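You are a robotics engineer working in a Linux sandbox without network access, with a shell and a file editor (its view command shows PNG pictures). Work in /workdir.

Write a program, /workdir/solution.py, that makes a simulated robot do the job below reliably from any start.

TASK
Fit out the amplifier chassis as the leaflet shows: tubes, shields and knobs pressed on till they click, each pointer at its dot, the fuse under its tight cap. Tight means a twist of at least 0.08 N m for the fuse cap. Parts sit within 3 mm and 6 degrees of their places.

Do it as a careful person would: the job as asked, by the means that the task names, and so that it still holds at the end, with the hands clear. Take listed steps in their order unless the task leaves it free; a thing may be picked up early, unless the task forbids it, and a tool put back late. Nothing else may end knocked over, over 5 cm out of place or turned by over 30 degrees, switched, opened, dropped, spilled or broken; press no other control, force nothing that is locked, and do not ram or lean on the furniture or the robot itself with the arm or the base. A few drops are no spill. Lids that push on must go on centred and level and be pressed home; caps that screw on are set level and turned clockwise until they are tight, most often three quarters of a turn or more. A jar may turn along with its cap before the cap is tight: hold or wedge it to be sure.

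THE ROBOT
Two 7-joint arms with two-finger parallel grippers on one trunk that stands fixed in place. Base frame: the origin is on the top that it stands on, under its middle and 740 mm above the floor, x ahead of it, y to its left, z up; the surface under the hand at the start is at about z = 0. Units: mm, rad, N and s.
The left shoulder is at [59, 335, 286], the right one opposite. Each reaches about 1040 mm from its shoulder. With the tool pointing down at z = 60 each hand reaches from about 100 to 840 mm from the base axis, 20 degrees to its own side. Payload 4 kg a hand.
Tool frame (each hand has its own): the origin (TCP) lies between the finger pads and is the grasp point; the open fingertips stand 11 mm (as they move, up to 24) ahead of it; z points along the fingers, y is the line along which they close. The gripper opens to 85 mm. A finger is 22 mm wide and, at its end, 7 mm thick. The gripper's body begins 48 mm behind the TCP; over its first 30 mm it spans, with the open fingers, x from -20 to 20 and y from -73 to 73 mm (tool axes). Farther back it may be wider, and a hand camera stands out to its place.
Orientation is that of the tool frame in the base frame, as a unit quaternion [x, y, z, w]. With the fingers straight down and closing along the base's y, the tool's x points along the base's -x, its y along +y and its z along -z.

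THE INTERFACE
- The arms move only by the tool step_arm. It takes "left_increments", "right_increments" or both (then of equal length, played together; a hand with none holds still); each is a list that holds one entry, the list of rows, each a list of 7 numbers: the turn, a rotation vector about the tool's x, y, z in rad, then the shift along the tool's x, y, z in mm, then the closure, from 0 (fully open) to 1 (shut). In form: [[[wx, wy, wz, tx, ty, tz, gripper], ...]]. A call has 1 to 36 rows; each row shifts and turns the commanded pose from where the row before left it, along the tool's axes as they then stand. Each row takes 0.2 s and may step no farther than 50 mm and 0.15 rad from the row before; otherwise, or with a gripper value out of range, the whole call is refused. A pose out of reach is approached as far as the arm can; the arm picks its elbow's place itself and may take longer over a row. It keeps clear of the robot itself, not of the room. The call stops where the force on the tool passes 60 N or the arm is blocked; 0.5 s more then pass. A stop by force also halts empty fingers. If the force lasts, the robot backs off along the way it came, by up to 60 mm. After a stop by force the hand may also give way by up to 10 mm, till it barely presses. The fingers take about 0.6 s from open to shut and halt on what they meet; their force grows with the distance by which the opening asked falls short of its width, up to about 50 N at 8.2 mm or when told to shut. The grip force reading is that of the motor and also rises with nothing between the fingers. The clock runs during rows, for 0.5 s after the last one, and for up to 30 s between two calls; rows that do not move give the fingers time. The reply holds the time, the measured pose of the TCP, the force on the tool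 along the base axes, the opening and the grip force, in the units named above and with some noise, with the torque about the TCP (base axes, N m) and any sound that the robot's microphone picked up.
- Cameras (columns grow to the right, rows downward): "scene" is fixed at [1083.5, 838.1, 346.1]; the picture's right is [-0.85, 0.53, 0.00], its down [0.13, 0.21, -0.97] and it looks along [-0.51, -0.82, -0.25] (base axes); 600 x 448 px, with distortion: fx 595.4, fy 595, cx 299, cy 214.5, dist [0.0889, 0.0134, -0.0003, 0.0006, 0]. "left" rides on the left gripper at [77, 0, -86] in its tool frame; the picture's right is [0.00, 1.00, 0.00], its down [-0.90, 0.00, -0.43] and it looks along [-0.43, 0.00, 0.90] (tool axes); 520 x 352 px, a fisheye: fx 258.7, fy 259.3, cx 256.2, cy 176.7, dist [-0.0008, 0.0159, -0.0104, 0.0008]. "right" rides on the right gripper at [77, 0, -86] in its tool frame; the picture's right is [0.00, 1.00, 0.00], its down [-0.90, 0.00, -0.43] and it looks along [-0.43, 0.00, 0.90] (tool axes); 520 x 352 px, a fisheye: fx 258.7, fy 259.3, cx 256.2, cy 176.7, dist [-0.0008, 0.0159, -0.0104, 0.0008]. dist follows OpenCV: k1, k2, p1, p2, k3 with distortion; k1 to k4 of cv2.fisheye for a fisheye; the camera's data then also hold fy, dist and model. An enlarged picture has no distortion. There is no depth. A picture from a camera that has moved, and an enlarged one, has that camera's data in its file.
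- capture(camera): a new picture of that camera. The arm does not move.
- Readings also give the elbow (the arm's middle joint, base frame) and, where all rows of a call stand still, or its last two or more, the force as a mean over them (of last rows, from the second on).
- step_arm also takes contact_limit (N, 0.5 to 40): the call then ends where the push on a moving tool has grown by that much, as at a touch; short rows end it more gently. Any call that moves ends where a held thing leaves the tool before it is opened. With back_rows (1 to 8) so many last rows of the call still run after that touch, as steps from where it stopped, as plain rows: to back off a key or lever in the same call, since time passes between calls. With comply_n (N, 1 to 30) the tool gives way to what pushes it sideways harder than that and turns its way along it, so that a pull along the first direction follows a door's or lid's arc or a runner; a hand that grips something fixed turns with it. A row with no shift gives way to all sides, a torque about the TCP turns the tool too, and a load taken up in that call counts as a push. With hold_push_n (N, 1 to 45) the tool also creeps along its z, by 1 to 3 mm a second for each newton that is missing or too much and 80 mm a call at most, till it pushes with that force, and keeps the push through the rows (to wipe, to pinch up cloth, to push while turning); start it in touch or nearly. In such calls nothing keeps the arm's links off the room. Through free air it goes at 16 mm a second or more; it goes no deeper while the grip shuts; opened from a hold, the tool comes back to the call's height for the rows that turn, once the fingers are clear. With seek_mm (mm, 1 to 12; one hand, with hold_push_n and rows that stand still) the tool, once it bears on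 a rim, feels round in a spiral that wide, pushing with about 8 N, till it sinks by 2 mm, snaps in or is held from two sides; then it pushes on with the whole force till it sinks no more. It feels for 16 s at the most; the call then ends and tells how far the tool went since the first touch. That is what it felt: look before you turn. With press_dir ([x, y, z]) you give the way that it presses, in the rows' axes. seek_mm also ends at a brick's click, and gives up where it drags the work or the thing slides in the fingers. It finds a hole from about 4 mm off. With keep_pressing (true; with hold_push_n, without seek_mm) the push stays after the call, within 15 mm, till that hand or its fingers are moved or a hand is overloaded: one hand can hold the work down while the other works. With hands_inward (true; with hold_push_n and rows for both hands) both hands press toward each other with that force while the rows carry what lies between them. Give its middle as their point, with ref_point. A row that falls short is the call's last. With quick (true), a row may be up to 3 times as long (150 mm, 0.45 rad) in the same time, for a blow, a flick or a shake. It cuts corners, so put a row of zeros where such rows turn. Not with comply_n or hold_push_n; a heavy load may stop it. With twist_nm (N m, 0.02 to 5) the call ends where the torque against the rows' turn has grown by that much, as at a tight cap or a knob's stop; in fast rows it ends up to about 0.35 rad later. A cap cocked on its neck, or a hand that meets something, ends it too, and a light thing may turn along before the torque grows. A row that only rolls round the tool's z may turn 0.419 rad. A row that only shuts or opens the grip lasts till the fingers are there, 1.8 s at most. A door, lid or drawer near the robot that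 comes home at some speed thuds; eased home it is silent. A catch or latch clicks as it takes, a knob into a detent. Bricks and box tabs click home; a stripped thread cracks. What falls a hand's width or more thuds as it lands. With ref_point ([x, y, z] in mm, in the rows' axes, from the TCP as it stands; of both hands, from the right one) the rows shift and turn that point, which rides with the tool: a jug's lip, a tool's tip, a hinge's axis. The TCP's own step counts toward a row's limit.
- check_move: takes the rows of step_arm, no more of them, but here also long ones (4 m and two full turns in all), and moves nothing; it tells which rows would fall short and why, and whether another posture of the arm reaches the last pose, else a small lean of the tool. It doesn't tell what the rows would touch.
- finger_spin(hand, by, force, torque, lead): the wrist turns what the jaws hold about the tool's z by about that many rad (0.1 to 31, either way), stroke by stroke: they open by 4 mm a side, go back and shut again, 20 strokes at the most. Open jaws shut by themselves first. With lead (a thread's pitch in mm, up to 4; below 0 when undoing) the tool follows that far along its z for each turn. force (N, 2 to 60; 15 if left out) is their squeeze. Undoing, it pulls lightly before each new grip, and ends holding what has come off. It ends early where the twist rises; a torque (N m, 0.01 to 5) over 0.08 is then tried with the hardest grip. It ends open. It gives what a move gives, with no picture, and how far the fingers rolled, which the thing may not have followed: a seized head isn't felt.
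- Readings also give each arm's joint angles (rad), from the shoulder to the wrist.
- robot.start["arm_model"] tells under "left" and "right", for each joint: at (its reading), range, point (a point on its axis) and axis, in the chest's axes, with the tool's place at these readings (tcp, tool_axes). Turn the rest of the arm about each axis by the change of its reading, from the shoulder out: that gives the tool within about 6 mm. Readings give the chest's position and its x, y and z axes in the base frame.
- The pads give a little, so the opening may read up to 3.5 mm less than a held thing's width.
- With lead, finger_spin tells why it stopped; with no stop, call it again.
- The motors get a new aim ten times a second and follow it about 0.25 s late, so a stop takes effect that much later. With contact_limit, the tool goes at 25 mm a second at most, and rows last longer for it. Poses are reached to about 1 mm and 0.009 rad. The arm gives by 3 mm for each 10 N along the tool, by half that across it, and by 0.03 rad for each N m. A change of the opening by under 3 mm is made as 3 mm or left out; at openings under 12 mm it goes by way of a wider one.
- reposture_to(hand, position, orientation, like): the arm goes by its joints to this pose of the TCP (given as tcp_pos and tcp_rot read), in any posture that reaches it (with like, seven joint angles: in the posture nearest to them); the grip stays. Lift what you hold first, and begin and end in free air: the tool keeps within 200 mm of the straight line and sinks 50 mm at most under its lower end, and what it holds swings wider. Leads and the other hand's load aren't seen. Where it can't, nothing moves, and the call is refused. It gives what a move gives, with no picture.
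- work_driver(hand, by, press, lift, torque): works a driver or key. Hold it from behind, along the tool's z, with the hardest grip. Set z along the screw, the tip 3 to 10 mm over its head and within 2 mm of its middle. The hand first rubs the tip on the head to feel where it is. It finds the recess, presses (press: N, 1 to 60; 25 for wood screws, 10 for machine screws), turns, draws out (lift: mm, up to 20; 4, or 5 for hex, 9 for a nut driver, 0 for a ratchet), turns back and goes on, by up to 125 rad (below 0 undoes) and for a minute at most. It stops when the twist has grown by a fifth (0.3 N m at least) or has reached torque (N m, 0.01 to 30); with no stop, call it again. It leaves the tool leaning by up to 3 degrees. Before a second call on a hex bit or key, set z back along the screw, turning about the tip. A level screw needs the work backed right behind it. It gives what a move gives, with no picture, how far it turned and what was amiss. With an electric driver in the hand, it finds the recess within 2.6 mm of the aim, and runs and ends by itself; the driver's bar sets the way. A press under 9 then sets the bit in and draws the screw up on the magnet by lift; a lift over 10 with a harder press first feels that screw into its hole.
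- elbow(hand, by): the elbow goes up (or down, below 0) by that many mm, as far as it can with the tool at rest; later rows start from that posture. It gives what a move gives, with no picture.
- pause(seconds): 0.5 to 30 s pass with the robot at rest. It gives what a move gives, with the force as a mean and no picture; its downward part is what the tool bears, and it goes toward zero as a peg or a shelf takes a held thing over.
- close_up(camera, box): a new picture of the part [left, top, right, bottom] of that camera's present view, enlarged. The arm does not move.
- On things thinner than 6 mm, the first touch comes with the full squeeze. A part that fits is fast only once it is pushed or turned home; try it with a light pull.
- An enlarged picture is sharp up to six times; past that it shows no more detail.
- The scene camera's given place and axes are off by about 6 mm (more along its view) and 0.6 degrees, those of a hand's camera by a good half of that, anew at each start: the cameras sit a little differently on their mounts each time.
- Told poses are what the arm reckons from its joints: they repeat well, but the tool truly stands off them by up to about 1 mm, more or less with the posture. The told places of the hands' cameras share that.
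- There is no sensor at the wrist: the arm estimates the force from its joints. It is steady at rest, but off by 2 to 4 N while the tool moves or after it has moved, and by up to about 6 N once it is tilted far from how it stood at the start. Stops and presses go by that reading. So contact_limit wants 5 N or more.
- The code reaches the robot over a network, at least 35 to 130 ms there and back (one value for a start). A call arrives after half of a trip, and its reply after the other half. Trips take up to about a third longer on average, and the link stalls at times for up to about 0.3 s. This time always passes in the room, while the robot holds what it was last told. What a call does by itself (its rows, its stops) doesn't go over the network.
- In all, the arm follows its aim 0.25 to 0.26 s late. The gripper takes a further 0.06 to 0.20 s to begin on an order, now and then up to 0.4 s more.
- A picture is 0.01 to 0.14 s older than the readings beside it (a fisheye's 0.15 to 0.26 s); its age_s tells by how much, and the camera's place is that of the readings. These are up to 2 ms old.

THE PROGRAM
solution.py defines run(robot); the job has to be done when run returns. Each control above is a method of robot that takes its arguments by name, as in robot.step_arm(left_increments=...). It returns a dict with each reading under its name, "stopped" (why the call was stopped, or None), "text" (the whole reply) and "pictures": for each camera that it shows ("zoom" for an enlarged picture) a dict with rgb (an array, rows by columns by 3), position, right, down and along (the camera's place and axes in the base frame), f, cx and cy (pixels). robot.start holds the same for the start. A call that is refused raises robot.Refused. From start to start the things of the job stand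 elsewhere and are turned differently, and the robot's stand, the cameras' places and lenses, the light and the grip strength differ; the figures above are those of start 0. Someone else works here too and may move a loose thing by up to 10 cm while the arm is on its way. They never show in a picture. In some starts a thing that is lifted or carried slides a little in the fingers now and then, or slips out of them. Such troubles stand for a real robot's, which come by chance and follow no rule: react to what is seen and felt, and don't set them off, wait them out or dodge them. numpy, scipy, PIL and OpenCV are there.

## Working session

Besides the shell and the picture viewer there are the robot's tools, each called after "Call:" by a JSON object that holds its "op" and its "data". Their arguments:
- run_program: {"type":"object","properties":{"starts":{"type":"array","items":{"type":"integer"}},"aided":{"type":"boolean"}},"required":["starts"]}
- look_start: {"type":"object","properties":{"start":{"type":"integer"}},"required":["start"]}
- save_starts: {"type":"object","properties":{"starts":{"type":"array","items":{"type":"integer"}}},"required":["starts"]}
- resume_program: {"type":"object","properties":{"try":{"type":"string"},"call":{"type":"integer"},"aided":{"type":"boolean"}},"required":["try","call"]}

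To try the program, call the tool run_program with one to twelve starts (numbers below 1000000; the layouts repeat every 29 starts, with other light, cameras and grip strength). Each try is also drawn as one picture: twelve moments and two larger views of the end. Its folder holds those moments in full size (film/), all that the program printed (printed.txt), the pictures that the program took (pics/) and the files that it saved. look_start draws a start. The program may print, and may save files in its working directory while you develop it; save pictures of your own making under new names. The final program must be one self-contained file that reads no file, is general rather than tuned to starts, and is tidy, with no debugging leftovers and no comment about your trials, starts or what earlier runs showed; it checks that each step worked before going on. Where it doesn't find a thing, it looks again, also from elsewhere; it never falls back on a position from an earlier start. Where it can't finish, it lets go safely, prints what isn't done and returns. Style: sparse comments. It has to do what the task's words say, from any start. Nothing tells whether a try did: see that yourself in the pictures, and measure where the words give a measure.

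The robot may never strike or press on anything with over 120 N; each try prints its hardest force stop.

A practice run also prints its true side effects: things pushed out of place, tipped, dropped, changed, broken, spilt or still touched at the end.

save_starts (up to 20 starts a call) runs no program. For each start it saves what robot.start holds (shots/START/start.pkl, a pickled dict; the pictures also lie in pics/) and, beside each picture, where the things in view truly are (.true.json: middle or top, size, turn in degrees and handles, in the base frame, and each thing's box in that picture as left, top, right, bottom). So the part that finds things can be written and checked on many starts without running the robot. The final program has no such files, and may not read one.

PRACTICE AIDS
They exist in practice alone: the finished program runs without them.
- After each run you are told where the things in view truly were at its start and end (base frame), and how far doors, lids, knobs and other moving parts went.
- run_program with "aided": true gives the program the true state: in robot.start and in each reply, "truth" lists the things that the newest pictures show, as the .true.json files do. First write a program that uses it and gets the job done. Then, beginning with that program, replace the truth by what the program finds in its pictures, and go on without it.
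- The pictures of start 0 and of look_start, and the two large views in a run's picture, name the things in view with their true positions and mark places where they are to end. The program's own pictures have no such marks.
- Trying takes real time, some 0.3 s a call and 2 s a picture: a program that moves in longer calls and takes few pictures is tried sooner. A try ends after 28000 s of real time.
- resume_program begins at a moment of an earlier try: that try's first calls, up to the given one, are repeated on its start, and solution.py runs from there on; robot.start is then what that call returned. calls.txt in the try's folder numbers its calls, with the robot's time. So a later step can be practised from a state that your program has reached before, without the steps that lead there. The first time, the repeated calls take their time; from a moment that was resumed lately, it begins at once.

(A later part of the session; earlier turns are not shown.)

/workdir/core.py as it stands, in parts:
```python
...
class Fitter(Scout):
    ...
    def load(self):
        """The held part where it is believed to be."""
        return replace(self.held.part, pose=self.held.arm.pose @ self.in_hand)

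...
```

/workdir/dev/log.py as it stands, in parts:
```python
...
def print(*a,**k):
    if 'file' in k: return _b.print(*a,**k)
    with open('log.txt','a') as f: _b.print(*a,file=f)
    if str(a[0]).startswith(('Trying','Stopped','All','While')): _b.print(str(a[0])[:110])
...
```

```bash
cd /workdir && cat src/20_arm.py; cat build.py
```

```text
# ---------------------------------------------------------------- arms

UPPER_ARM, FOREARM, HAND_LENGTH, REACH = 421., 314.4, 309.5, 728.
OPEN = 85.


def fingertip(gap):
    """How far the fingertips stand ahead of the TCP."""
    return np.sqrt(57.5 ** 2 - (gap / 2 - 5.7) ** 2) - 33


@cache
def hand_balls(gap):
    """Centres and radii of balls that cover the hand, in tool axes."""
    h, tip = gap / 2, fingertip(gap)
    finger = [(x, h + 3.5, tip - z, 3.5) for x in (-8.3, 0, 8.3) for z in (2.7, 10, 18, 26, 34)]
    finger += [(x, h + 9, tip - z, 4.5) for x in (-4, 4) for z in (10, 20, 30)]
    finger += [(x, h + y, tip - z, 9) for x in (-10, 10) for y, z in ((8, 45), (23, 50))]
    for a in (1 / 3, 2 / 3, 1):
        finger += [(x, (1 - a) * (h + 23) + a * (50 + 0.3 * h), (1 - a) * (tip - 50) - a * (58 + 0.6 * h), 12)
                   for x in (-7, 7)]
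        finger += [(x, (1 - a) * (h + 8) + a * 15, (1 - a) * (tip - 45) - a * 75, 11) for x in (-11, 11)]
    finger += [(0, 20, -85, 26), (60, 30, -155, 26)]
    balls = finger + [(x, -y, z, r) for x, y, z, r in finger]
    balls += [(0, 0, -66, 20), (82, 0, -97, 23), (52, 0, -114, 12), (60, 0, -155, 26)]
    balls += [(x, 0, -112, 30) for x in (-14, 14)] + [(0, 0, -z, 46) for z in (135, 170, 205, 240)]
    balls += [(0, 0, -275, 55), (0, 0, -HAND_LENGTH, 65)]
    balls = np.array(balls)
    return balls[:, :3], balls[:, 3]


class Arm:
    def __init__(self, rig, side):
        self.rig, self.side = rig, side
        start = rig.robot.start
        model, chest = start['arm_model'][side], vec(*start['chest position'])
        self.zero, self.limits = vec(*model['at']), np.abs(model['range'])[:, 1]
        self.points, self.axes = model['point'] + chest, unit(np.array(model['axis']))
        self.tool = Pose(model['tcp'] + chest, Rotation.from_matrix(np.transpose(model['tool_axes'])).as_matrix())
        self.shoulder = vec(*self.points[0, :2], self.points[1, 2])
        self.aim, self.opening = self.pose, OPEN
        outward = np.sign(self.shoulder[1])
        self.parking = Pose(vec(330, 520 * outward, 420), lean(30 * outward, 10))
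        parked = placed(self.shoulder[0], -self.shoulder[1], -35 * outward)
        self.body = [Rod(placed(*self.shoulder[:2]), 55, (0, 340)), Rod(parked, 80, (0, 790)),
                     Box(parked, (0, 420), (-95, 95), (400, 800))]
        self.fisheye = start['pictures'][side]
        self.mount = self.pose.inverse() @ told_pose(self.fisheye)
        self.mount_error, self.bench_colour, self.shunned = np.zeros(6), None, []

    def reading(self, name):
        return np.array(self.rig.reply[f'{self.side}_{name}'], float)

    @property
    def pose(self):
        return Pose(self.reading('tcp_pos'), Rotation.from_quat(self.reading('tcp_rot')).as_matrix())

    @property
    def gap(self):
        return float(self.reading('finger_gap'))

    @property
    def camera(self):
        return self.mount @ nudge(self.mount_error)

    def azimuth(self, point):
        return heading(point - self.shoulder)

    def forward(self, q):
        """Tool pose, joint points and joint axes at the joint angles q (..., 7) in rad."""
        frame, points, axes = Pose(np.zeros(3), np.eye(3)), [], []
        for point, axis, angle in zip(self.points, self.axes, np.moveaxis(q - self.zero, -1, 0)):
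            R = Rotation.from_rotvec(angle[..., None] * axis).as_matrix()
            frame = frame @ Pose(point - R @ point, R)
            points.append(frame.at(*point))
            axes.append(frame.R @ axis)
        return frame @ self.tool, np.stack(points, -2), np.stack(axes, -2)

    def outline(self, tool):
        """Wrist, raised elbow and spare reach for tool poses."""
        wrist = tool.p - HAND_LENGTH * tool.z
        span, along = norm(wrist - self.shoulder), unit(wrist - self.shoulder)
        cos = np.clip((UPPER_ARM ** 2 + span ** 2 - FOREARM ** 2) / (2 * UPPER_ARM * span), -1, 1)[..., None]
        elbow = self.shoulder + UPPER_ARM * (cos * along + np.sqrt(1 - cos ** 2) * unit(UP - along * along[..., 2:]))
        bend = np.arccos(np.clip((unit(wrist - elbow) * tool.z).sum(-1), -1, 1))
        return wrist, elbow, np.min([REACH - span, span - 320, 300 * (self.limits[5] - 0.12 - bend), 200 * (bend - 0.25)], 0)

    def guess(self, tool):
        wrist, elbow, _ = self.outline(tool)
        upper, q = unit(elbow - self.shoulder), np.zeros(7)
        q[0] = np.radians(self.azimuth(wrist)) * self.axes[0, 2]
        q[1] = np.arctan2(upper @ toward(self.azimuth(wrist)), upper[2])
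        q[3] = max(np.arccos(np.clip(upper @ unit(wrist - elbow), -1, 1)), 0.3)
        straight, _, axes = self.forward(q)
        F = np.c_[np.cross(axes[5], axes[4]), axes[5], axes[4]]
        M = F.T @ tool.R @ straight.R.T @ F
        sign = 1 if M[0, 2] > -0.2 * abs(M[1, 2]) else -1
        q[4:] = (np.arctan2(sign * M[1, 2], sign * M[0, 2]), sign * np.arccos(np.clip(M[2, 2], -1, 1)),
                 np.arctan2(sign * M[2, 1], -sign * M[2, 0]) * np.sign(axes[6] @ axes[4]))
        return q

    def solve(self, tool, spare=0.35, near=None):
        """Joint angles for a tool pose with the elbow high and the wrist off its stops, or None."""
        wrist, _, slack = self.outline(tool)
        if slack < 0:
            return None
        q, along = self.guess(tool) if near is None else near, unit(wrist - self.shoulder)
        for swivel in (0, 20, -20, 35, -35):
            normal = Rotation.from_rotvec(np.radians(swivel) * along).apply(unit(np.cross(UP, along)))
            found = self.converge(q, tool, normal)
            if found is not None and (self.limits - np.abs(found) > [0.2, 0.1, 0.2, 0.1, 0.3, 0.1, spare]).all() \
                    and abs(found[5]) > 0.25 and found[3] > 0.2:
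                return found
        return None

    def converge(self, q, tool, normal):
        for _ in range(25):
            now, points, axes = self.forward(q)
            error = np.r_[(tool.p - now.p) / 300, Rotation.from_matrix(tool.R @ now.R.T).as_rotvec(),
                          (points[1] - points[3]) @ normal / 300]
            if norm(error) < 1e-3:
                return wrap(q, 2 * np.pi)
            J = np.r_[np.cross(axes, now.p - points).T / 300, axes.T,
                      [np.cross(axes, points[3] - points) @ normal / 300 * (np.arange(7) < 3)]]
            step = np.linalg.solve(J.T @ J + 1e-5 * np.eye(7), J.T @ error)
            q = q + step / max(1, np.abs(step).max() / 0.4)
        return None

    def room(self, tool, gap, solids, load=None, joints=None):
        """Clearance of hand, forearm and load (balls in tool axes) at the tool poses, with the other arm parked."""
        centres, radii = hand_balls(gap)
        if load is not None:
            centres, radii = np.r_[centres, load[0]], np.r_[radii, load[1]]
        wrist, elbow = joints or self.outline(tool)[:2]
        forearm = wrist[..., None, :] + np.linspace(0.15, 1, 7)[:, None] * (elbow - wrist)[..., None, :]
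        return clearance(np.concatenate([tool.apply(centres), forearm], -2), np.r_[radii, [65] * 7], solids + self.body)

    def reluctance(self, tools):
        """Extra cost of tool poses like those at which the arm has come to grief."""
        return sum(25 * ((norm(tools.p - tool.p) < 80) & ((tools.R * tool.R).sum((1, 2)) > 2.85)) for tool in self.shunned)

    def follow(self, poses, still=0, **options):
        """Sends the aim through the poses; True if it got to the end."""
        rows, closure = [], float(np.clip(1 - self.opening / OPEN, 0, 1))
        for pose in poses:
            step = self.aim.inverse() @ pose
            rows.append([*Rotation.from_matrix(step.R).as_rotvec().tolist(), *step.p.tolist(), closure])
            self.aim = pose
        rows += [[0.] * 6 + [closure]] * still
        for first in range(0, len(rows), 36):
            reply = self.rig.call('step_arm', **{f'{self.side}_increments': [rows[first:first + 36]]}, **options)
            if reply['stopped'] or any(words in reply['text'] for words in ('as far as the arm can', 'leant on')):
                self.aim = self.pose
                return False
        return True

    def move(self, goal, step=20., still=0, **options):
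        start = self.aim
        swing = Rotation.from_matrix(start.R.T @ goal.R).as_rotvec()
        count = int(max(norm(goal.p - start.p) / step, norm(swing) / 0.12)) + 1
        return self.follow([Pose(start.p + a * (goal.p - start.p), start.R @ Rotation.from_rotvec(a * swing).as_matrix())
                            for a in np.arange(1, count + 1) / count], still, **options)

    def settle(self, goal, tolerance=0.4):
        """Moves to the goal and takes up what the joints fall short."""
        self.move(goal, 15, still=1)
        for _ in range(4):
            miss = goal.p - self.pose.p
            if norm(miss[:2]) < tolerance and abs(miss[2]) < 2 * tolerance:
                break
            self.move(self.aim + 0.7 * miss.clip(-3, 3), still=1)

    def press(self, limit):
        """Presses straight down ever harder till it clicks, then eases off; True if it clicked."""
        heard, rest = len(self.rig.sounds), self.reading('contact_force')
        for _ in range(12):
            force = self.reading('contact_force') - rest
            if self.rig.clicked(heard) or force[2] > limit:
                break
            self.move(self.aim + force * [0.2, 0.2, 0] - 4.5 * UP, 2.5, still=1)
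        self.move(Pose(self.pose.p, self.aim.R), 4, still=1)
        return self.rig.clicked(heard)

    def feel_for_hole(self, width):
        """Feels round on a rim; True if the load sank in or is held from all sides, else it is lifted clear."""
        heard, start = len(self.rig.sounds), self.pose.p
        self.follow([], still=3, hold_push_n=12, seek_mm=width, press_dir=(-UP @ self.aim.R).tolist())
        if 'sank' in self.rig.reply['text'] or self.rig.clicked(heard):
            return True
        self.reposture(self.pose, self.reading('joint angles'))
        return norm((self.pose.p - start)[:2]) < 1.5 or not self.rise(15)

    def rise(self, height):
        """Goes straight up, as far as the reach allows; False if something holds the hand down."""
        steps, start = np.arange(1., height + 1), self.pose.p[2]
        tools = Pose(self.aim.p + steps[:, None] * UP, np.tile(self.aim.R, (len(steps), 1, 1)))
        goal = self.aim + np.cumprod(self.outline(tools)[2] > -3).sum() * UP
        return any(self.move(goal, 5, still=1, contact_limit=12) for _ in range(2)) or self.pose.p[2] > start + 4

    def grip(self, gap):
        self.opening = gap
        self.follow([], still=1)
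        return self.gap

    def room_at(self, q, solids, load):
        tool, points, _ = self.forward(q)
        return self.room(tool, round(self.gap), solids, load, (points[..., 5, :], points[..., 3, :]))

    def swing_is_clear(self, a, b, solids, load):
        q = np.linspace(a, b, int(np.abs(b - a).max() / 0.03) + 3)
        room = self.room_at(q, solids, load)
        leaving, arriving = (room[end] - 2 + 60 * np.abs(q - q[end]).max(1) for end in (0, -1))
        return (room >= np.minimum(np.minimum(leaving, arriving), 18)).all()

    def ladder(self, foot, solids, load):
        """Postures ever higher over a posture, each shifted toward room and reach."""
        tool, rungs, gap = self.forward(foot)[0], [], round(self.gap)
        asides = np.r_[[(0, 0, 0)], *(share * toward(np.arange(0, 360, 30.)) for share in (0.4, 0.9))]
        for height in (20, 30, 40, 50, 60, 70, 80, 80):
            if tool.p[2] > 420:
                break
            tools = Pose(tool.p + height * (UP + asides), np.tile(tool.R, (len(asides), 1, 1)))
            merit = np.minimum(self.room(tools, gap, solids, load), self.outline(tools)[2]) - 3 * norm(asides)
            for index in np.argsort(-merit)[:6]:
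                if (q := self.solve(tools[index], 0.2, (rungs or [foot])[-1])) is not None:
                    rungs += [q] * bool(self.room_at(q, solids, load) > 1)
                    break
            tool = tools[index if q is not None else merit.argmax()]
        return rungs

    def link(self, stops, solids, load):
        """Few clear swings from the first of the postures to the last by way of the others, or None."""
        ways, unreached = [stops[:1]], stops[1:]
        for way in ways:
            for index in reversed(range(len(unreached))):
                if self.swing_is_clear(way[-1], unreached[index], solids, load):
                    ways.append(way + [unreached.pop(index)])
                    if ways[-1][-1] is stops[-1]:
                        return ways[-1]
        return None

    def route(self, goal, solids, load=None, detours=0):
        """Postures that lead to the goal over whatever is in the way, or None."""
        start, end = self.reading('joint angles'), self.solve(goal, 0.2)
        if end is None or self.room_at(end, solids, load) < -1:
            return None
        if self.swing_is_clear(start, end, solids, load):
            return [start, end]
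        up, down = ([q, *self.ladder(q, solids, load)] for q in (start, end))
        for rungs in (up, down):
            rungs += [rungs[-1] - raised * np.eye(7)[1] for raised in (0.15, 0.35)]
        way, stops, chance = self.link(up + down[::-1], solids, load), np.array(up + down), np.random.default_rng(0)
        for spread in (0.08, 0.16, 0.3)[:detours]:
            if not way:
                others = chance.choice(stops, 120) + spread * chance.normal(size=(120, 7)) * [1, 1, 0.3, 1, 1, 1, 1]
                usable = (np.abs(others) < self.limits - 0.15).all(1) & (np.abs(others[:, [3, 5]]) > 0.25).all(1)
                others = others[usable & (self.room_at(others, solids, load) > 4)][:50]
                way = self.link([*up, *others, *down[::-1]], solids, load)
        return way

    def travel(self, goal, solids, load=None, route=None):
        route = route or self.route(goal, solids, load, 3)
        try:
            if not route:
                raise Trouble('no free way for the arm')
            for leg in zip(route, route[1:]):
                self.swing(*leg, goal if leg[1] is route[-1] else None)
        except Trouble:
            if 'left the tool' not in self.rig.reply['text']:
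                self.shunned.append(goal)
            raise
        self.follow([], still=1)

    def swing(self, a, b, goal=None):
        """Goes by the joints, in pieces so plain that the robot takes no other way to keep a load level."""
        way = self.forward(np.linspace(a, b, 21))[0]
        bulge, lurch = (norm(track - np.linspace(track[0], track[-1], 21)).max() for track in (way.p, way.R[:, 2]))
        if bulge < 150 and way.p[:, 2].min() > way.p[[0, -1], 2].min() - 35 and (self.opening or lurch < 0.055):
            try:
                return self.reposture(goal or way[-1], b)
            except Refusal:
                if np.abs(b - a).max() < 0.3:
                    raise
        self.swing(a, (a + b) / 2)
        self.swing((a + b) / 2, b, goal)

    def reposture(self, goal, like):
        reply = self.rig.call('reposture_to', hand=self.side, position=goal.p.tolist(),
                              orientation=Rotation.from_matrix(goal.R).as_quat().tolist(), like=like.tolist())
        if reply['stopped'] or norm(self.pose.p - goal.p) > 5:
            self.aim = self.pose
            raise Trouble('the arm was held up on its way')
        self.aim = goal

    def look(self, centre=None, radius=None):
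        """A picture from this hand: all of it, or enlarged to a ball round the centre."""
        if centre is None:
            return View(self.rig.call('capture', camera=self.side)['pictures'][self.side], self)
        eye = self.pose @ self.camera
        rim = centre + radius * vec((1, 0, 0), (-1, 0, 0), (0, 1, 0), (0, -1, 0)) @ eye.R.T
        pixels = project(self.fisheye, eye, rim)
        size = self.fisheye['rgb'].shape[1::-1]
        low = np.clip(pixels.min(0), 0, np.subtract(size, 40))
        box = np.r_[low, np.clip(pixels.max(0), low + 40, size)]
        return View(self.rig.call('close_up', camera=self.side, box=box.round().astype(int).tolist())['pictures']['zoom'],
                    self)


class Rig:
    """The robot, its latest readings and what it has heard."""

    def __init__(self, robot):
        self.robot, self.reply, self.sounds = robot, robot.start, []
        self.arms = [Arm(self, 'left'), Arm(self, 'right')]

    def call(self, name, **arguments):
        try:
            reply = getattr(self.robot, name)(**arguments)
        except self.robot.Refused as refusal:
            raise Refusal(f'{name} was refused: {refusal}') from None
        if 'left_tcp_pos' in reply:
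            self.reply = reply
        self.sounds += [line for line in reply['text'].splitlines() if line.startswith('heard')]
        return reply

    def clicked(self, since):
        return any('snap' in sound or 'click' in sound for sound in self.sounds[since:])
import glob,sys
src=''.join(open(f).read() for f in sorted(glob.glob('/workdir/src/*.py')))
open('/workdir/core.py','w').write(src)
for f in sys.argv[1:]: src+='\n\n'+open('/workdir/dev/'+f+'.py').read()
open('/workdir/solution.py','w').write(src.rstrip()+'\n')
```

```bash
cd /workdir && export OMP_NUM_THREADS=1 OPENBLAS_NUM_THREADS=1 && cat > t80.py <<'E'
import sys,glob,json,cv2,numpy as np
d=sys.argv[1]; a,b=int(sys.argv[2]),int(sys.argv[3])
fs=sorted(glob.glob(d+'/pics/*.png'),key=lambda f:int(f.split('/')[-1].split('_')[0]))
calls=[l.split() for l in open(d+'/calls.txt')]
pc=[c for c in calls if c[3] in('capture','close_up')]
fs=[f for f in fs if not f.split('/')[-1].startswith('000')]
print(len(fs),len(pc))
ims=[]
for f,c in zip(fs,pc):
    if a<=int(c[0])<=b:
        im=cv2.resize(cv2.imread(f),(400,400)); j=json.load(open(f[:-4]+'.json'))
        cv2.putText(im,f"{f.split('/')[-1][:4]} c{c[0]} {c[1]}s",(3,18),0,0.6,(0,255,255),2); ims.append(im)
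        print(f.split('/')[-1],c[0],c[1],np.round(j['position']),np.round(j['along'],2))
while len(ims)%4: ims.append(np.zeros_like(ims[0]))
cv2.imwrite('v/m.png',np.vstack([np.hstack(ims[i:i+4]) for i in range(0,len(ims),4)]))
E
python3 t80.py runs/045_start1003 228 280
```

```text
125 125
265_zoom.png 229 396.6 [ 655. -138.  235.] [-0.47 -0.15 -0.87]
269_zoom.png 233 404.4 [ 563. -152.  247.] [-0.09  0.04 -1.  ]
274_zoom.png 238 413.9 [ 559. -206.  185.] [ 0.07  0.13 -0.99]
281_zoom.png 244 430.9 [ 654. -140.  235.] [-0.47 -0.15 -0.87]
286_zoom.png 248 438.6 [ 563. -153.  247.] [-0.09  0.04 -1.  ]
296_zoom.png 258 460.5 [ 560. -205.  186.] [ 0.06  0.13 -0.99]
307_zoom.png 268 481.2 [ 654. -138.  235.] [-0.47 -0.16 -0.87]
312_zoom.png 272 489.0 [ 563. -153.  247.] [-0.08  0.04 -1.  ]
317_zoom.png 277 504.5 [ 648. -107.  161.] [-0.48 -0.28 -0.83]
```

View /workdir/v/m.png

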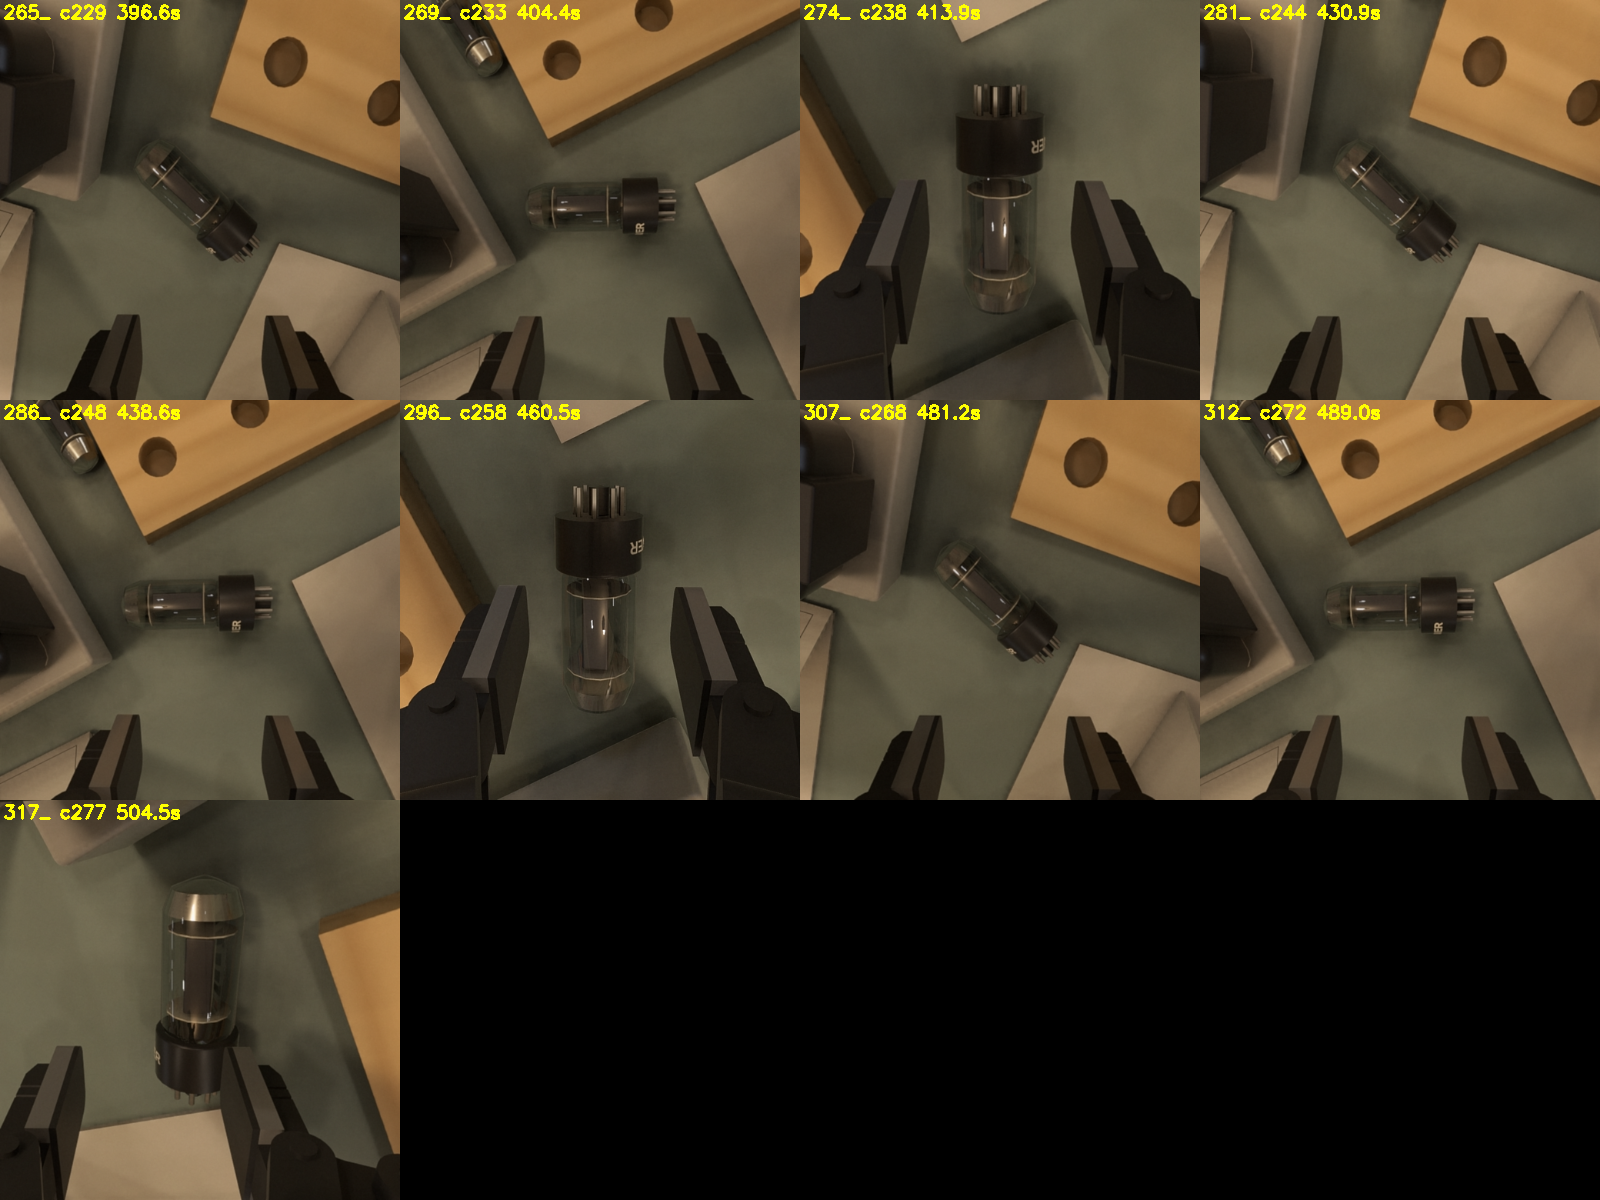

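Call:
{"op": "run_program", "data": {"starts": [1007,1008,1009]}}

```text
start 1007: the program ran to its end; ended at 1197 s after 707 calls; force stops 1, the hardest at 104 N; side effects: none; picture: runs/046_start1007/film.png
truly, at the start (base frame, mm): amplifier chassis middle [689.0, 6.0, 58.0], turned 92.0 degrees; cartridge fuse middle [761.0, -253.0, 22.0], turned 93.0 degrees; rectifier tube middle [565.0, -253.0, 16.0], turned -6.0 degrees; power tube middle [576.0, -336.0, 44.0], turned 38.0 degrees; power tube middle [413.0, -216.0, 16.0], turned -167.0 degrees; preamp tube middle [683.0, -402.0, 11.0], turned -108.0 degrees; preamp tube middle [721.0, -284.0, 41.0], turned 93.0 degrees; preamp tube middle [718.0, -226.0, 41.0], turned 93.0 degrees; tube shield middle [553.0, 258.0, 15.0], turned -100.0 degrees; tube shield middle [493.0, 363.0, 15.0], turned 107.0 degrees; tube shield middle [561.0, 351.0, 15.0], turned 74.0 degrees; fuse cap middle [774.0, 324.0, 12.0], turned -21.0 degrees; red pointer knob middle [627.0, 355.0, 9.0], turned -22.0 degrees; black pointer knob middle [690.0, 228.0, 9.0], turned 170.0 degrees; black pointer knob middle [768.0, 401.0, 9.0], turned 173.0 degrees; cream pointer knob middle [546.0, 160.0, 9.0], turned -108.0 degrees
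truly, at the end (base frame, mm): amplifier chassis middle [689.0, 6.0, 58.0], turned 92.0 degrees; cartridge fuse middle [761.0, -253.0, 22.0], turned 93.0 degrees; rectifier tube middle [635.0, -56.0, 95.0], turned 131.0 degrees; power tube middle [633.0, 4.0, 101.0], turned 68.0 degrees; power tube middle [413.0, -216.0, 16.0], turned -167.0 degrees; preamp tube middle [683.0, -402.0, 11.0], turned -108.0 degrees; preamp tube middle [721.0, -284.0, 41.0], turned 93.0 degrees; preamp tube middle [718.0, -226.0, 41.0], turned 93.0 degrees; tube shield middle [553.0, 258.0, 15.0], turned -100.0 degrees; tube shield middle [493.0, 363.0, 15.0], turned 107.0 degrees; tube shield middle [561.0, 351.0, 15.0], turned 74.0 degrees; fuse cap middle [774.0, 324.0, 12.0], turned -21.0 degrees; red pointer knob middle [627.0, 355.0, 9.0], turned -22.0 degrees; black pointer knob middle [690.0, 228.0, 9.0], turned 170.0 degrees; black pointer knob middle [768.0, 401.0, 9.0], turned 173.0 degrees; cream pointer knob middle [546.0, 160.0, 9.0], turned -108.0 degrees
Trying again: too few clear views of the chassis.
Trying again: too few clear views of the chassis.
Trying again: a power tube is not where it was.
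Trying again: a power tube is not where it was.
Trying again: the fingers shut to 0.0 mm on the power tube.
Trying again: the arm was held up on its way.
Trying again: the arm was held up on its way.
Trying again: no power tube could be taken.
Trying again: the arm was held up on its way.
Trying again: a power tube is not where it was.
Trying again: no power tube could be taken.
Trying again: no power tube could be taken.
Trying again: no power tube could be taken.
Trying again: the fingers met something over the power tube.
Trying again: the fingers shut to 0.0 mm on the power tube.
Trying again: the fingers shut to 0.0 mm on the power tube.
Trying again: a power tube is not where it was.
Stopped: a power tube is not where it was. Not done: power tube, preamp tube, preamp tube, preamp tube, tube shield, tube shield, tube shield, fuse, fuse cap, red knob, black knob, black knob, cream knob.

start 1008: the program ran to its end; ended at 1635 s after 906 calls; force stops 0; side effects: none; picture: runs/046_start1008/film.png
truly, at the start (base frame, mm): amplifier chassis middle [700.0, 70.0, 58.0], turned 90.0 degrees; rectifier tube middle [594.0, -229.0, 16.0], turned -111.0 degrees; power tube middle [773.0, -350.0, 16.0], turned -114.0 degrees; power tube middle [606.0, -161.0, 16.0], turned 177.0 degrees; preamp tube middle [730.0, -293.0, 41.0], turned 90.0 degrees; preamp tube middle [730.0, -235.0, 41.0], turned 90.0 degrees; tube shield middle [632.0, 321.0, 15.0], turned 60.0 degrees; tube shield middle [439.0, 381.0, 15.0], turned 26.0 degrees; tube shield middle [523.0, 405.0, 15.0], turned -2.0 degrees; fuse cap middle [835.0, 307.0, 12.0], turned 99.0 degrees; red pointer knob middle [709.0, 390.0, 9.0], turned 140.0 degrees; black pointer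 knob middle [770.0, 328.0, 9.0], turned 52.0 degrees; black pointer knob middle [832.0, 454.0, 9.0], turned -26.0 degrees; cream pointer knob middle [698.0, 328.0, 9.0], turned 142.0 degrees; pickup leaflet middle [474.0, -430.0, 133.0], turned -90.0 degrees; amplifier leaflet middle [446.0, 120.0, 133.0], turned 90.0 degrees
truly, at the end (base frame, mm): amplifier chassis middle [700.0, 70.0, 58.0], turned 90.0 degrees; rectifier tube middle [644.0, 10.0, 95.0], turned 143.0 degrees; power tube middle [644.0, 70.0, 101.0], turned 141.0 degrees; power tube middle [644.0, 130.0, 101.0], turned 99.0 degrees; preamp tube middle [702.0, 40.0, 86.0], turned 57.0 degrees; preamp tube middle [702.0, 100.0, 86.0], turned 120.0 degrees; preamp tube middle [702.0, 160.0, 86.0], turned 96.0 degrees; tube shield middle [702.0, 160.0, 89.0], turned 106.0 degrees; tube shield middle [702.0, 40.0, 89.0], turned 72.0 degrees; tube shield middle [702.0, 100.0, 89.0], turned 79.0 degrees; fuse cap middle [712.0, -55.0, 81.0], turned 83.0 degrees; red pointer knob middle [758.0, -20.0, 67.0], turned 90.0 degrees; black pointer knob middle [758.0, 40.0, 67.0], turned 91.0 degrees; black pointer knob middle [758.0, 100.0, 67.0], turned 90.0 degrees; cream pointer knob middle [758.0, 160.0, 67.0], turned 90.0 degrees; pickup leaflet middle [473.0, -429.0, 133.0], turned -90.0 degrees
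Trying again: the fuse cap has been moved.
Trying again: a fuse cap is not where it was.
All parts are fitted.

start 1009: the program ran to its end; ended at 1636 s after 909 calls; force stops 0; side effects: none; picture: runs/046_start1009/film.png
truly, at the start (base frame, mm): amplifier chassis middle [753.0, 401.0, 58.0], turned 93.0 degrees; cartridge fuse middle [772.0, 144.0, 22.0], turned 90.0 degrees; rectifier tube middle [606.0, 90.0, 16.0], turned 93.0 degrees; power tube middle [685.0, 10.0, 16.0], turned -103.0 degrees; power tube middle [569.0, 197.0, 16.0], turned -3.0 degrees; preamp tube middle [704.0, -34.0, 11.0], turned -54.0 degrees; preamp tube middle [730.0, 115.0, 41.0], turned 90.0 degrees; preamp tube middle [730.0, 173.0, 41.0], turned 90.0 degrees; tube shield middle [623.0, 632.0, 32.0], turned 104.0 degrees; tube shield middle [599.0, 708.0, 32.0], turned 109.0 degrees; tube shield middle [686.0, 802.0, 15.0], turned 91.0 degrees; fuse cap middle [792.0, 744.0, 12.0], turned -138.0 degrees; red pointer knob middle [613.0, 761.0, 9.0], turned 154.0 degrees; black pointer knob middle [844.0, 664.0, 9.0], turned -31.0 degrees; black pointer knob middle [775.0, 688.0, 9.0], turned 122.0 degrees; cream pointer knob middle [600.0, 556.0, 9.0], turned 141.0 degrees
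truly, at the end (base frame, mm): amplifier chassis middle [753.0, 401.0, 58.0], turned 93.0 degrees; rectifier tube middle [701.0, 338.0, 95.0], turned 107.0 degrees; power tube middle [694.0, 457.0, 101.0], turned 93.0 degrees; power tube middle [697.0, 398.0, 101.0], turned 142.0 degrees; preamp tube middle [750.0, 491.0, 86.0], turned 123.0 degrees; preamp tube middle [753.0, 431.0, 86.0], turned 103.0 degrees; preamp tube middle [757.0, 371.0, 86.0], turned 143.0 degrees; tube shield middle [757.0, 371.0, 89.0], turned 77.0 degrees; tube shield middle [753.0, 431.0, 89.0], turned 41.0 degrees; tube shield middle [750.0, 491.0, 89.0], turned 112.0 degrees; fuse cap middle [772.0, 277.0, 81.0], turned -159.0 degrees; red pointer knob middle [816.0, 314.0, 67.0], turned 93.0 degrees; black pointer knob middle [809.0, 434.0, 67.0], turned 94.0 degrees; black pointer knob middle [813.0, 374.0, 67.0], turned 94.0 degrees; cream pointer knob middle [806.0, 494.0, 67.0], turned 94.0 degrees; amplifier leaflet middle [456.0, 475.0, 133.0], turned 88.0 degrees
Trying again: the power tube was hemmed in and has been pushed aside.
All parts are fitted.
```

```bash
cd /workdir; cp solution.py /tmp/solution_044.py; cp solution.py solution_044.py.bak; grep -v "step_arm$\|reposture_to$\|close_up$\|capture$" runs/046_start1007/calls.txt | head; ls runs/046_start1007/film
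```

```text
00_0s.png
01_43s.png
02_80s.png
03_121s.png
04_175s.png
05_246s.png
06_415s.png
07_576s.png
08_777s.png
09_907s.png
10_1062s.png
11_1197s.png
```

View /workdir/runs/046_start1007/film.png

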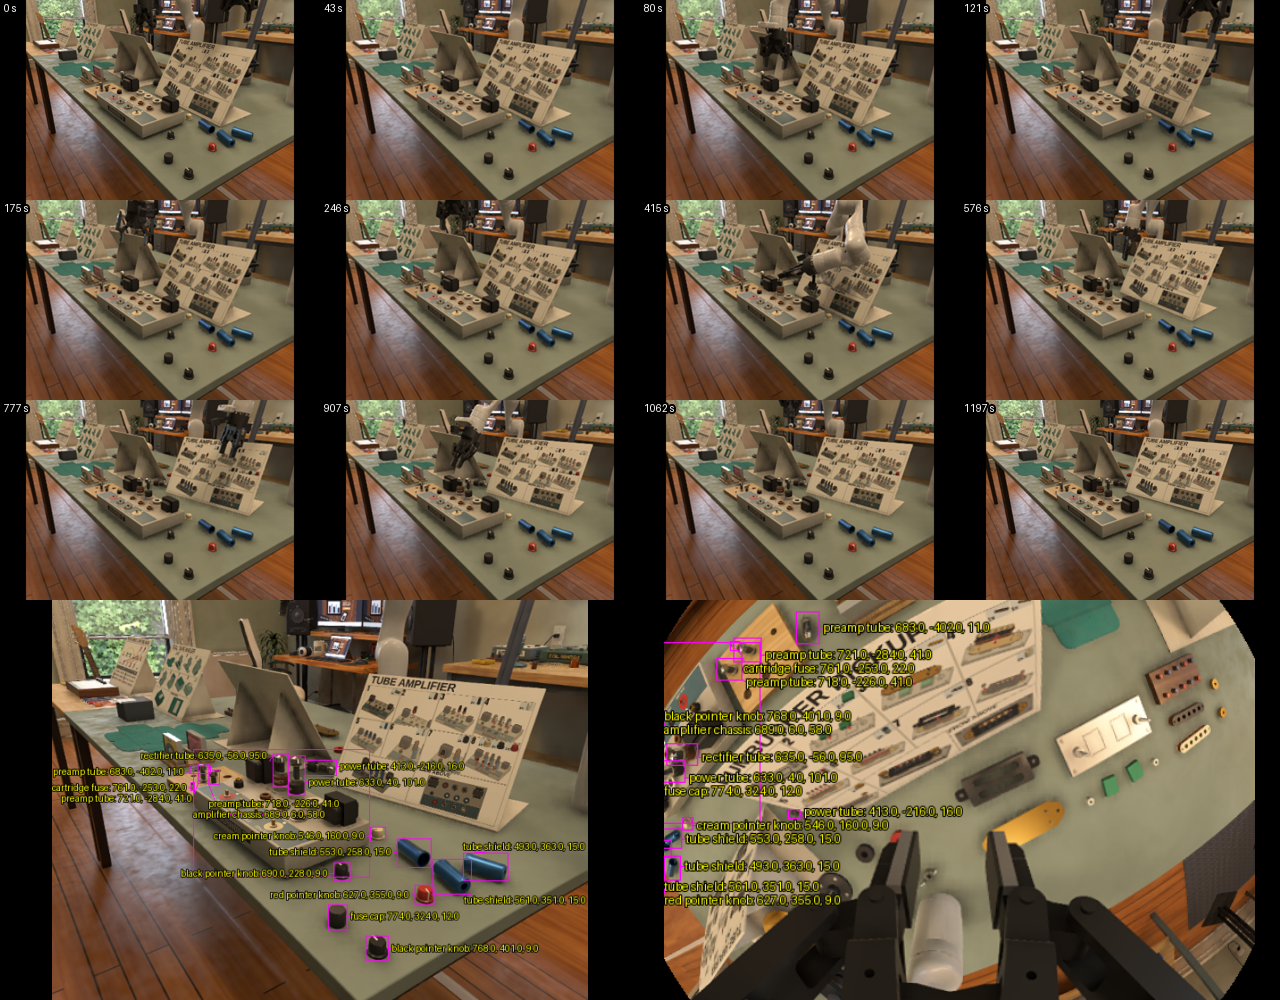

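```bash
cd /workdir && export OMP_NUM_THREADS=1 OPENBLAS_NUM_THREADS=1 && python3 t80.py runs/046_start1007 0 62
```

```text
212 212
009_left.png 7 19.6 [718. 258. 470.] [-0.23  0.03 -0.97]
013_zoom.png 10 24.0 [698.   2. 450.] [-0.21  0.11 -0.97]
016_left.png 13 27.5 [705.  -0. 450.] [-0.21  0.11 -0.97]
020_left.png 16 30.5 [787. 327. 450.] [-0.24  0.   -0.97]
021_zoom.png 17 30.6 [787. 327. 449.] [-0.24  0.   -0.97]
024_left.png 20 34.0 [647. 286. 450.] [-0.23  0.02 -0.97]
025_zoom.png 21 34.0 [647. 286. 450.] [-0.23  0.02 -0.97]
029_left.png 24 36.6 [517. 380. 450.] [-0.23 -0.03 -0.97]
030_zoom.png 25 36.7 [517. 380. 450.] [-0.23 -0.03 -0.97]
033_left.png 28 39.8 [511. 118. 600.] [-0.21  0.1  -0.97]
039_right.png 33 47.8 [ 510. -185.  600.] [-0.22 -0.07 -0.97]
043_right.png 36 51.0 [ 746. -219.  450.] [-0.23 -0.04 -0.97]
044_zoom.png 37 51.1 [ 746. -219.  450.] [-0.23 -0.04 -0.97]
047_right.png 40 54.3 [ 595. -249.  450.] [-0.23 -0.03 -0.97]
048_zoom.png 41 54.4 [ 595. -249.  450.] [-0.23 -0.03 -0.97]
052_right.png 44 57.3 [ 726. -433.  450.] [-0.23  0.03 -0.97]
053_zoom.png 45 57.4 [ 726. -433.  450.] [-0.23  0.03 -0.97]
056_right.png 48 60.4 [ 586. -413.  450.] [-0.23  0.03 -0.97]
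057_zoom.png 49 60.4 [ 586. -413.  450.] [-0.23  0.03 -0.97]
061_right.png 52 63.3 [ 511. -478.  600.] [-0.22  0.07 -0.97]
065_zoom.png 55 70.7 [713. -35. 434.] [-0.21 -0.09 -0.97]
069_zoom.png 58 75.8 [726. -88. 278.] [-0.24  0.34 -0.91]
073_zoom.png 61 81.0 [708. -38. 284.] [-0.22 -0.09 -0.97]
```

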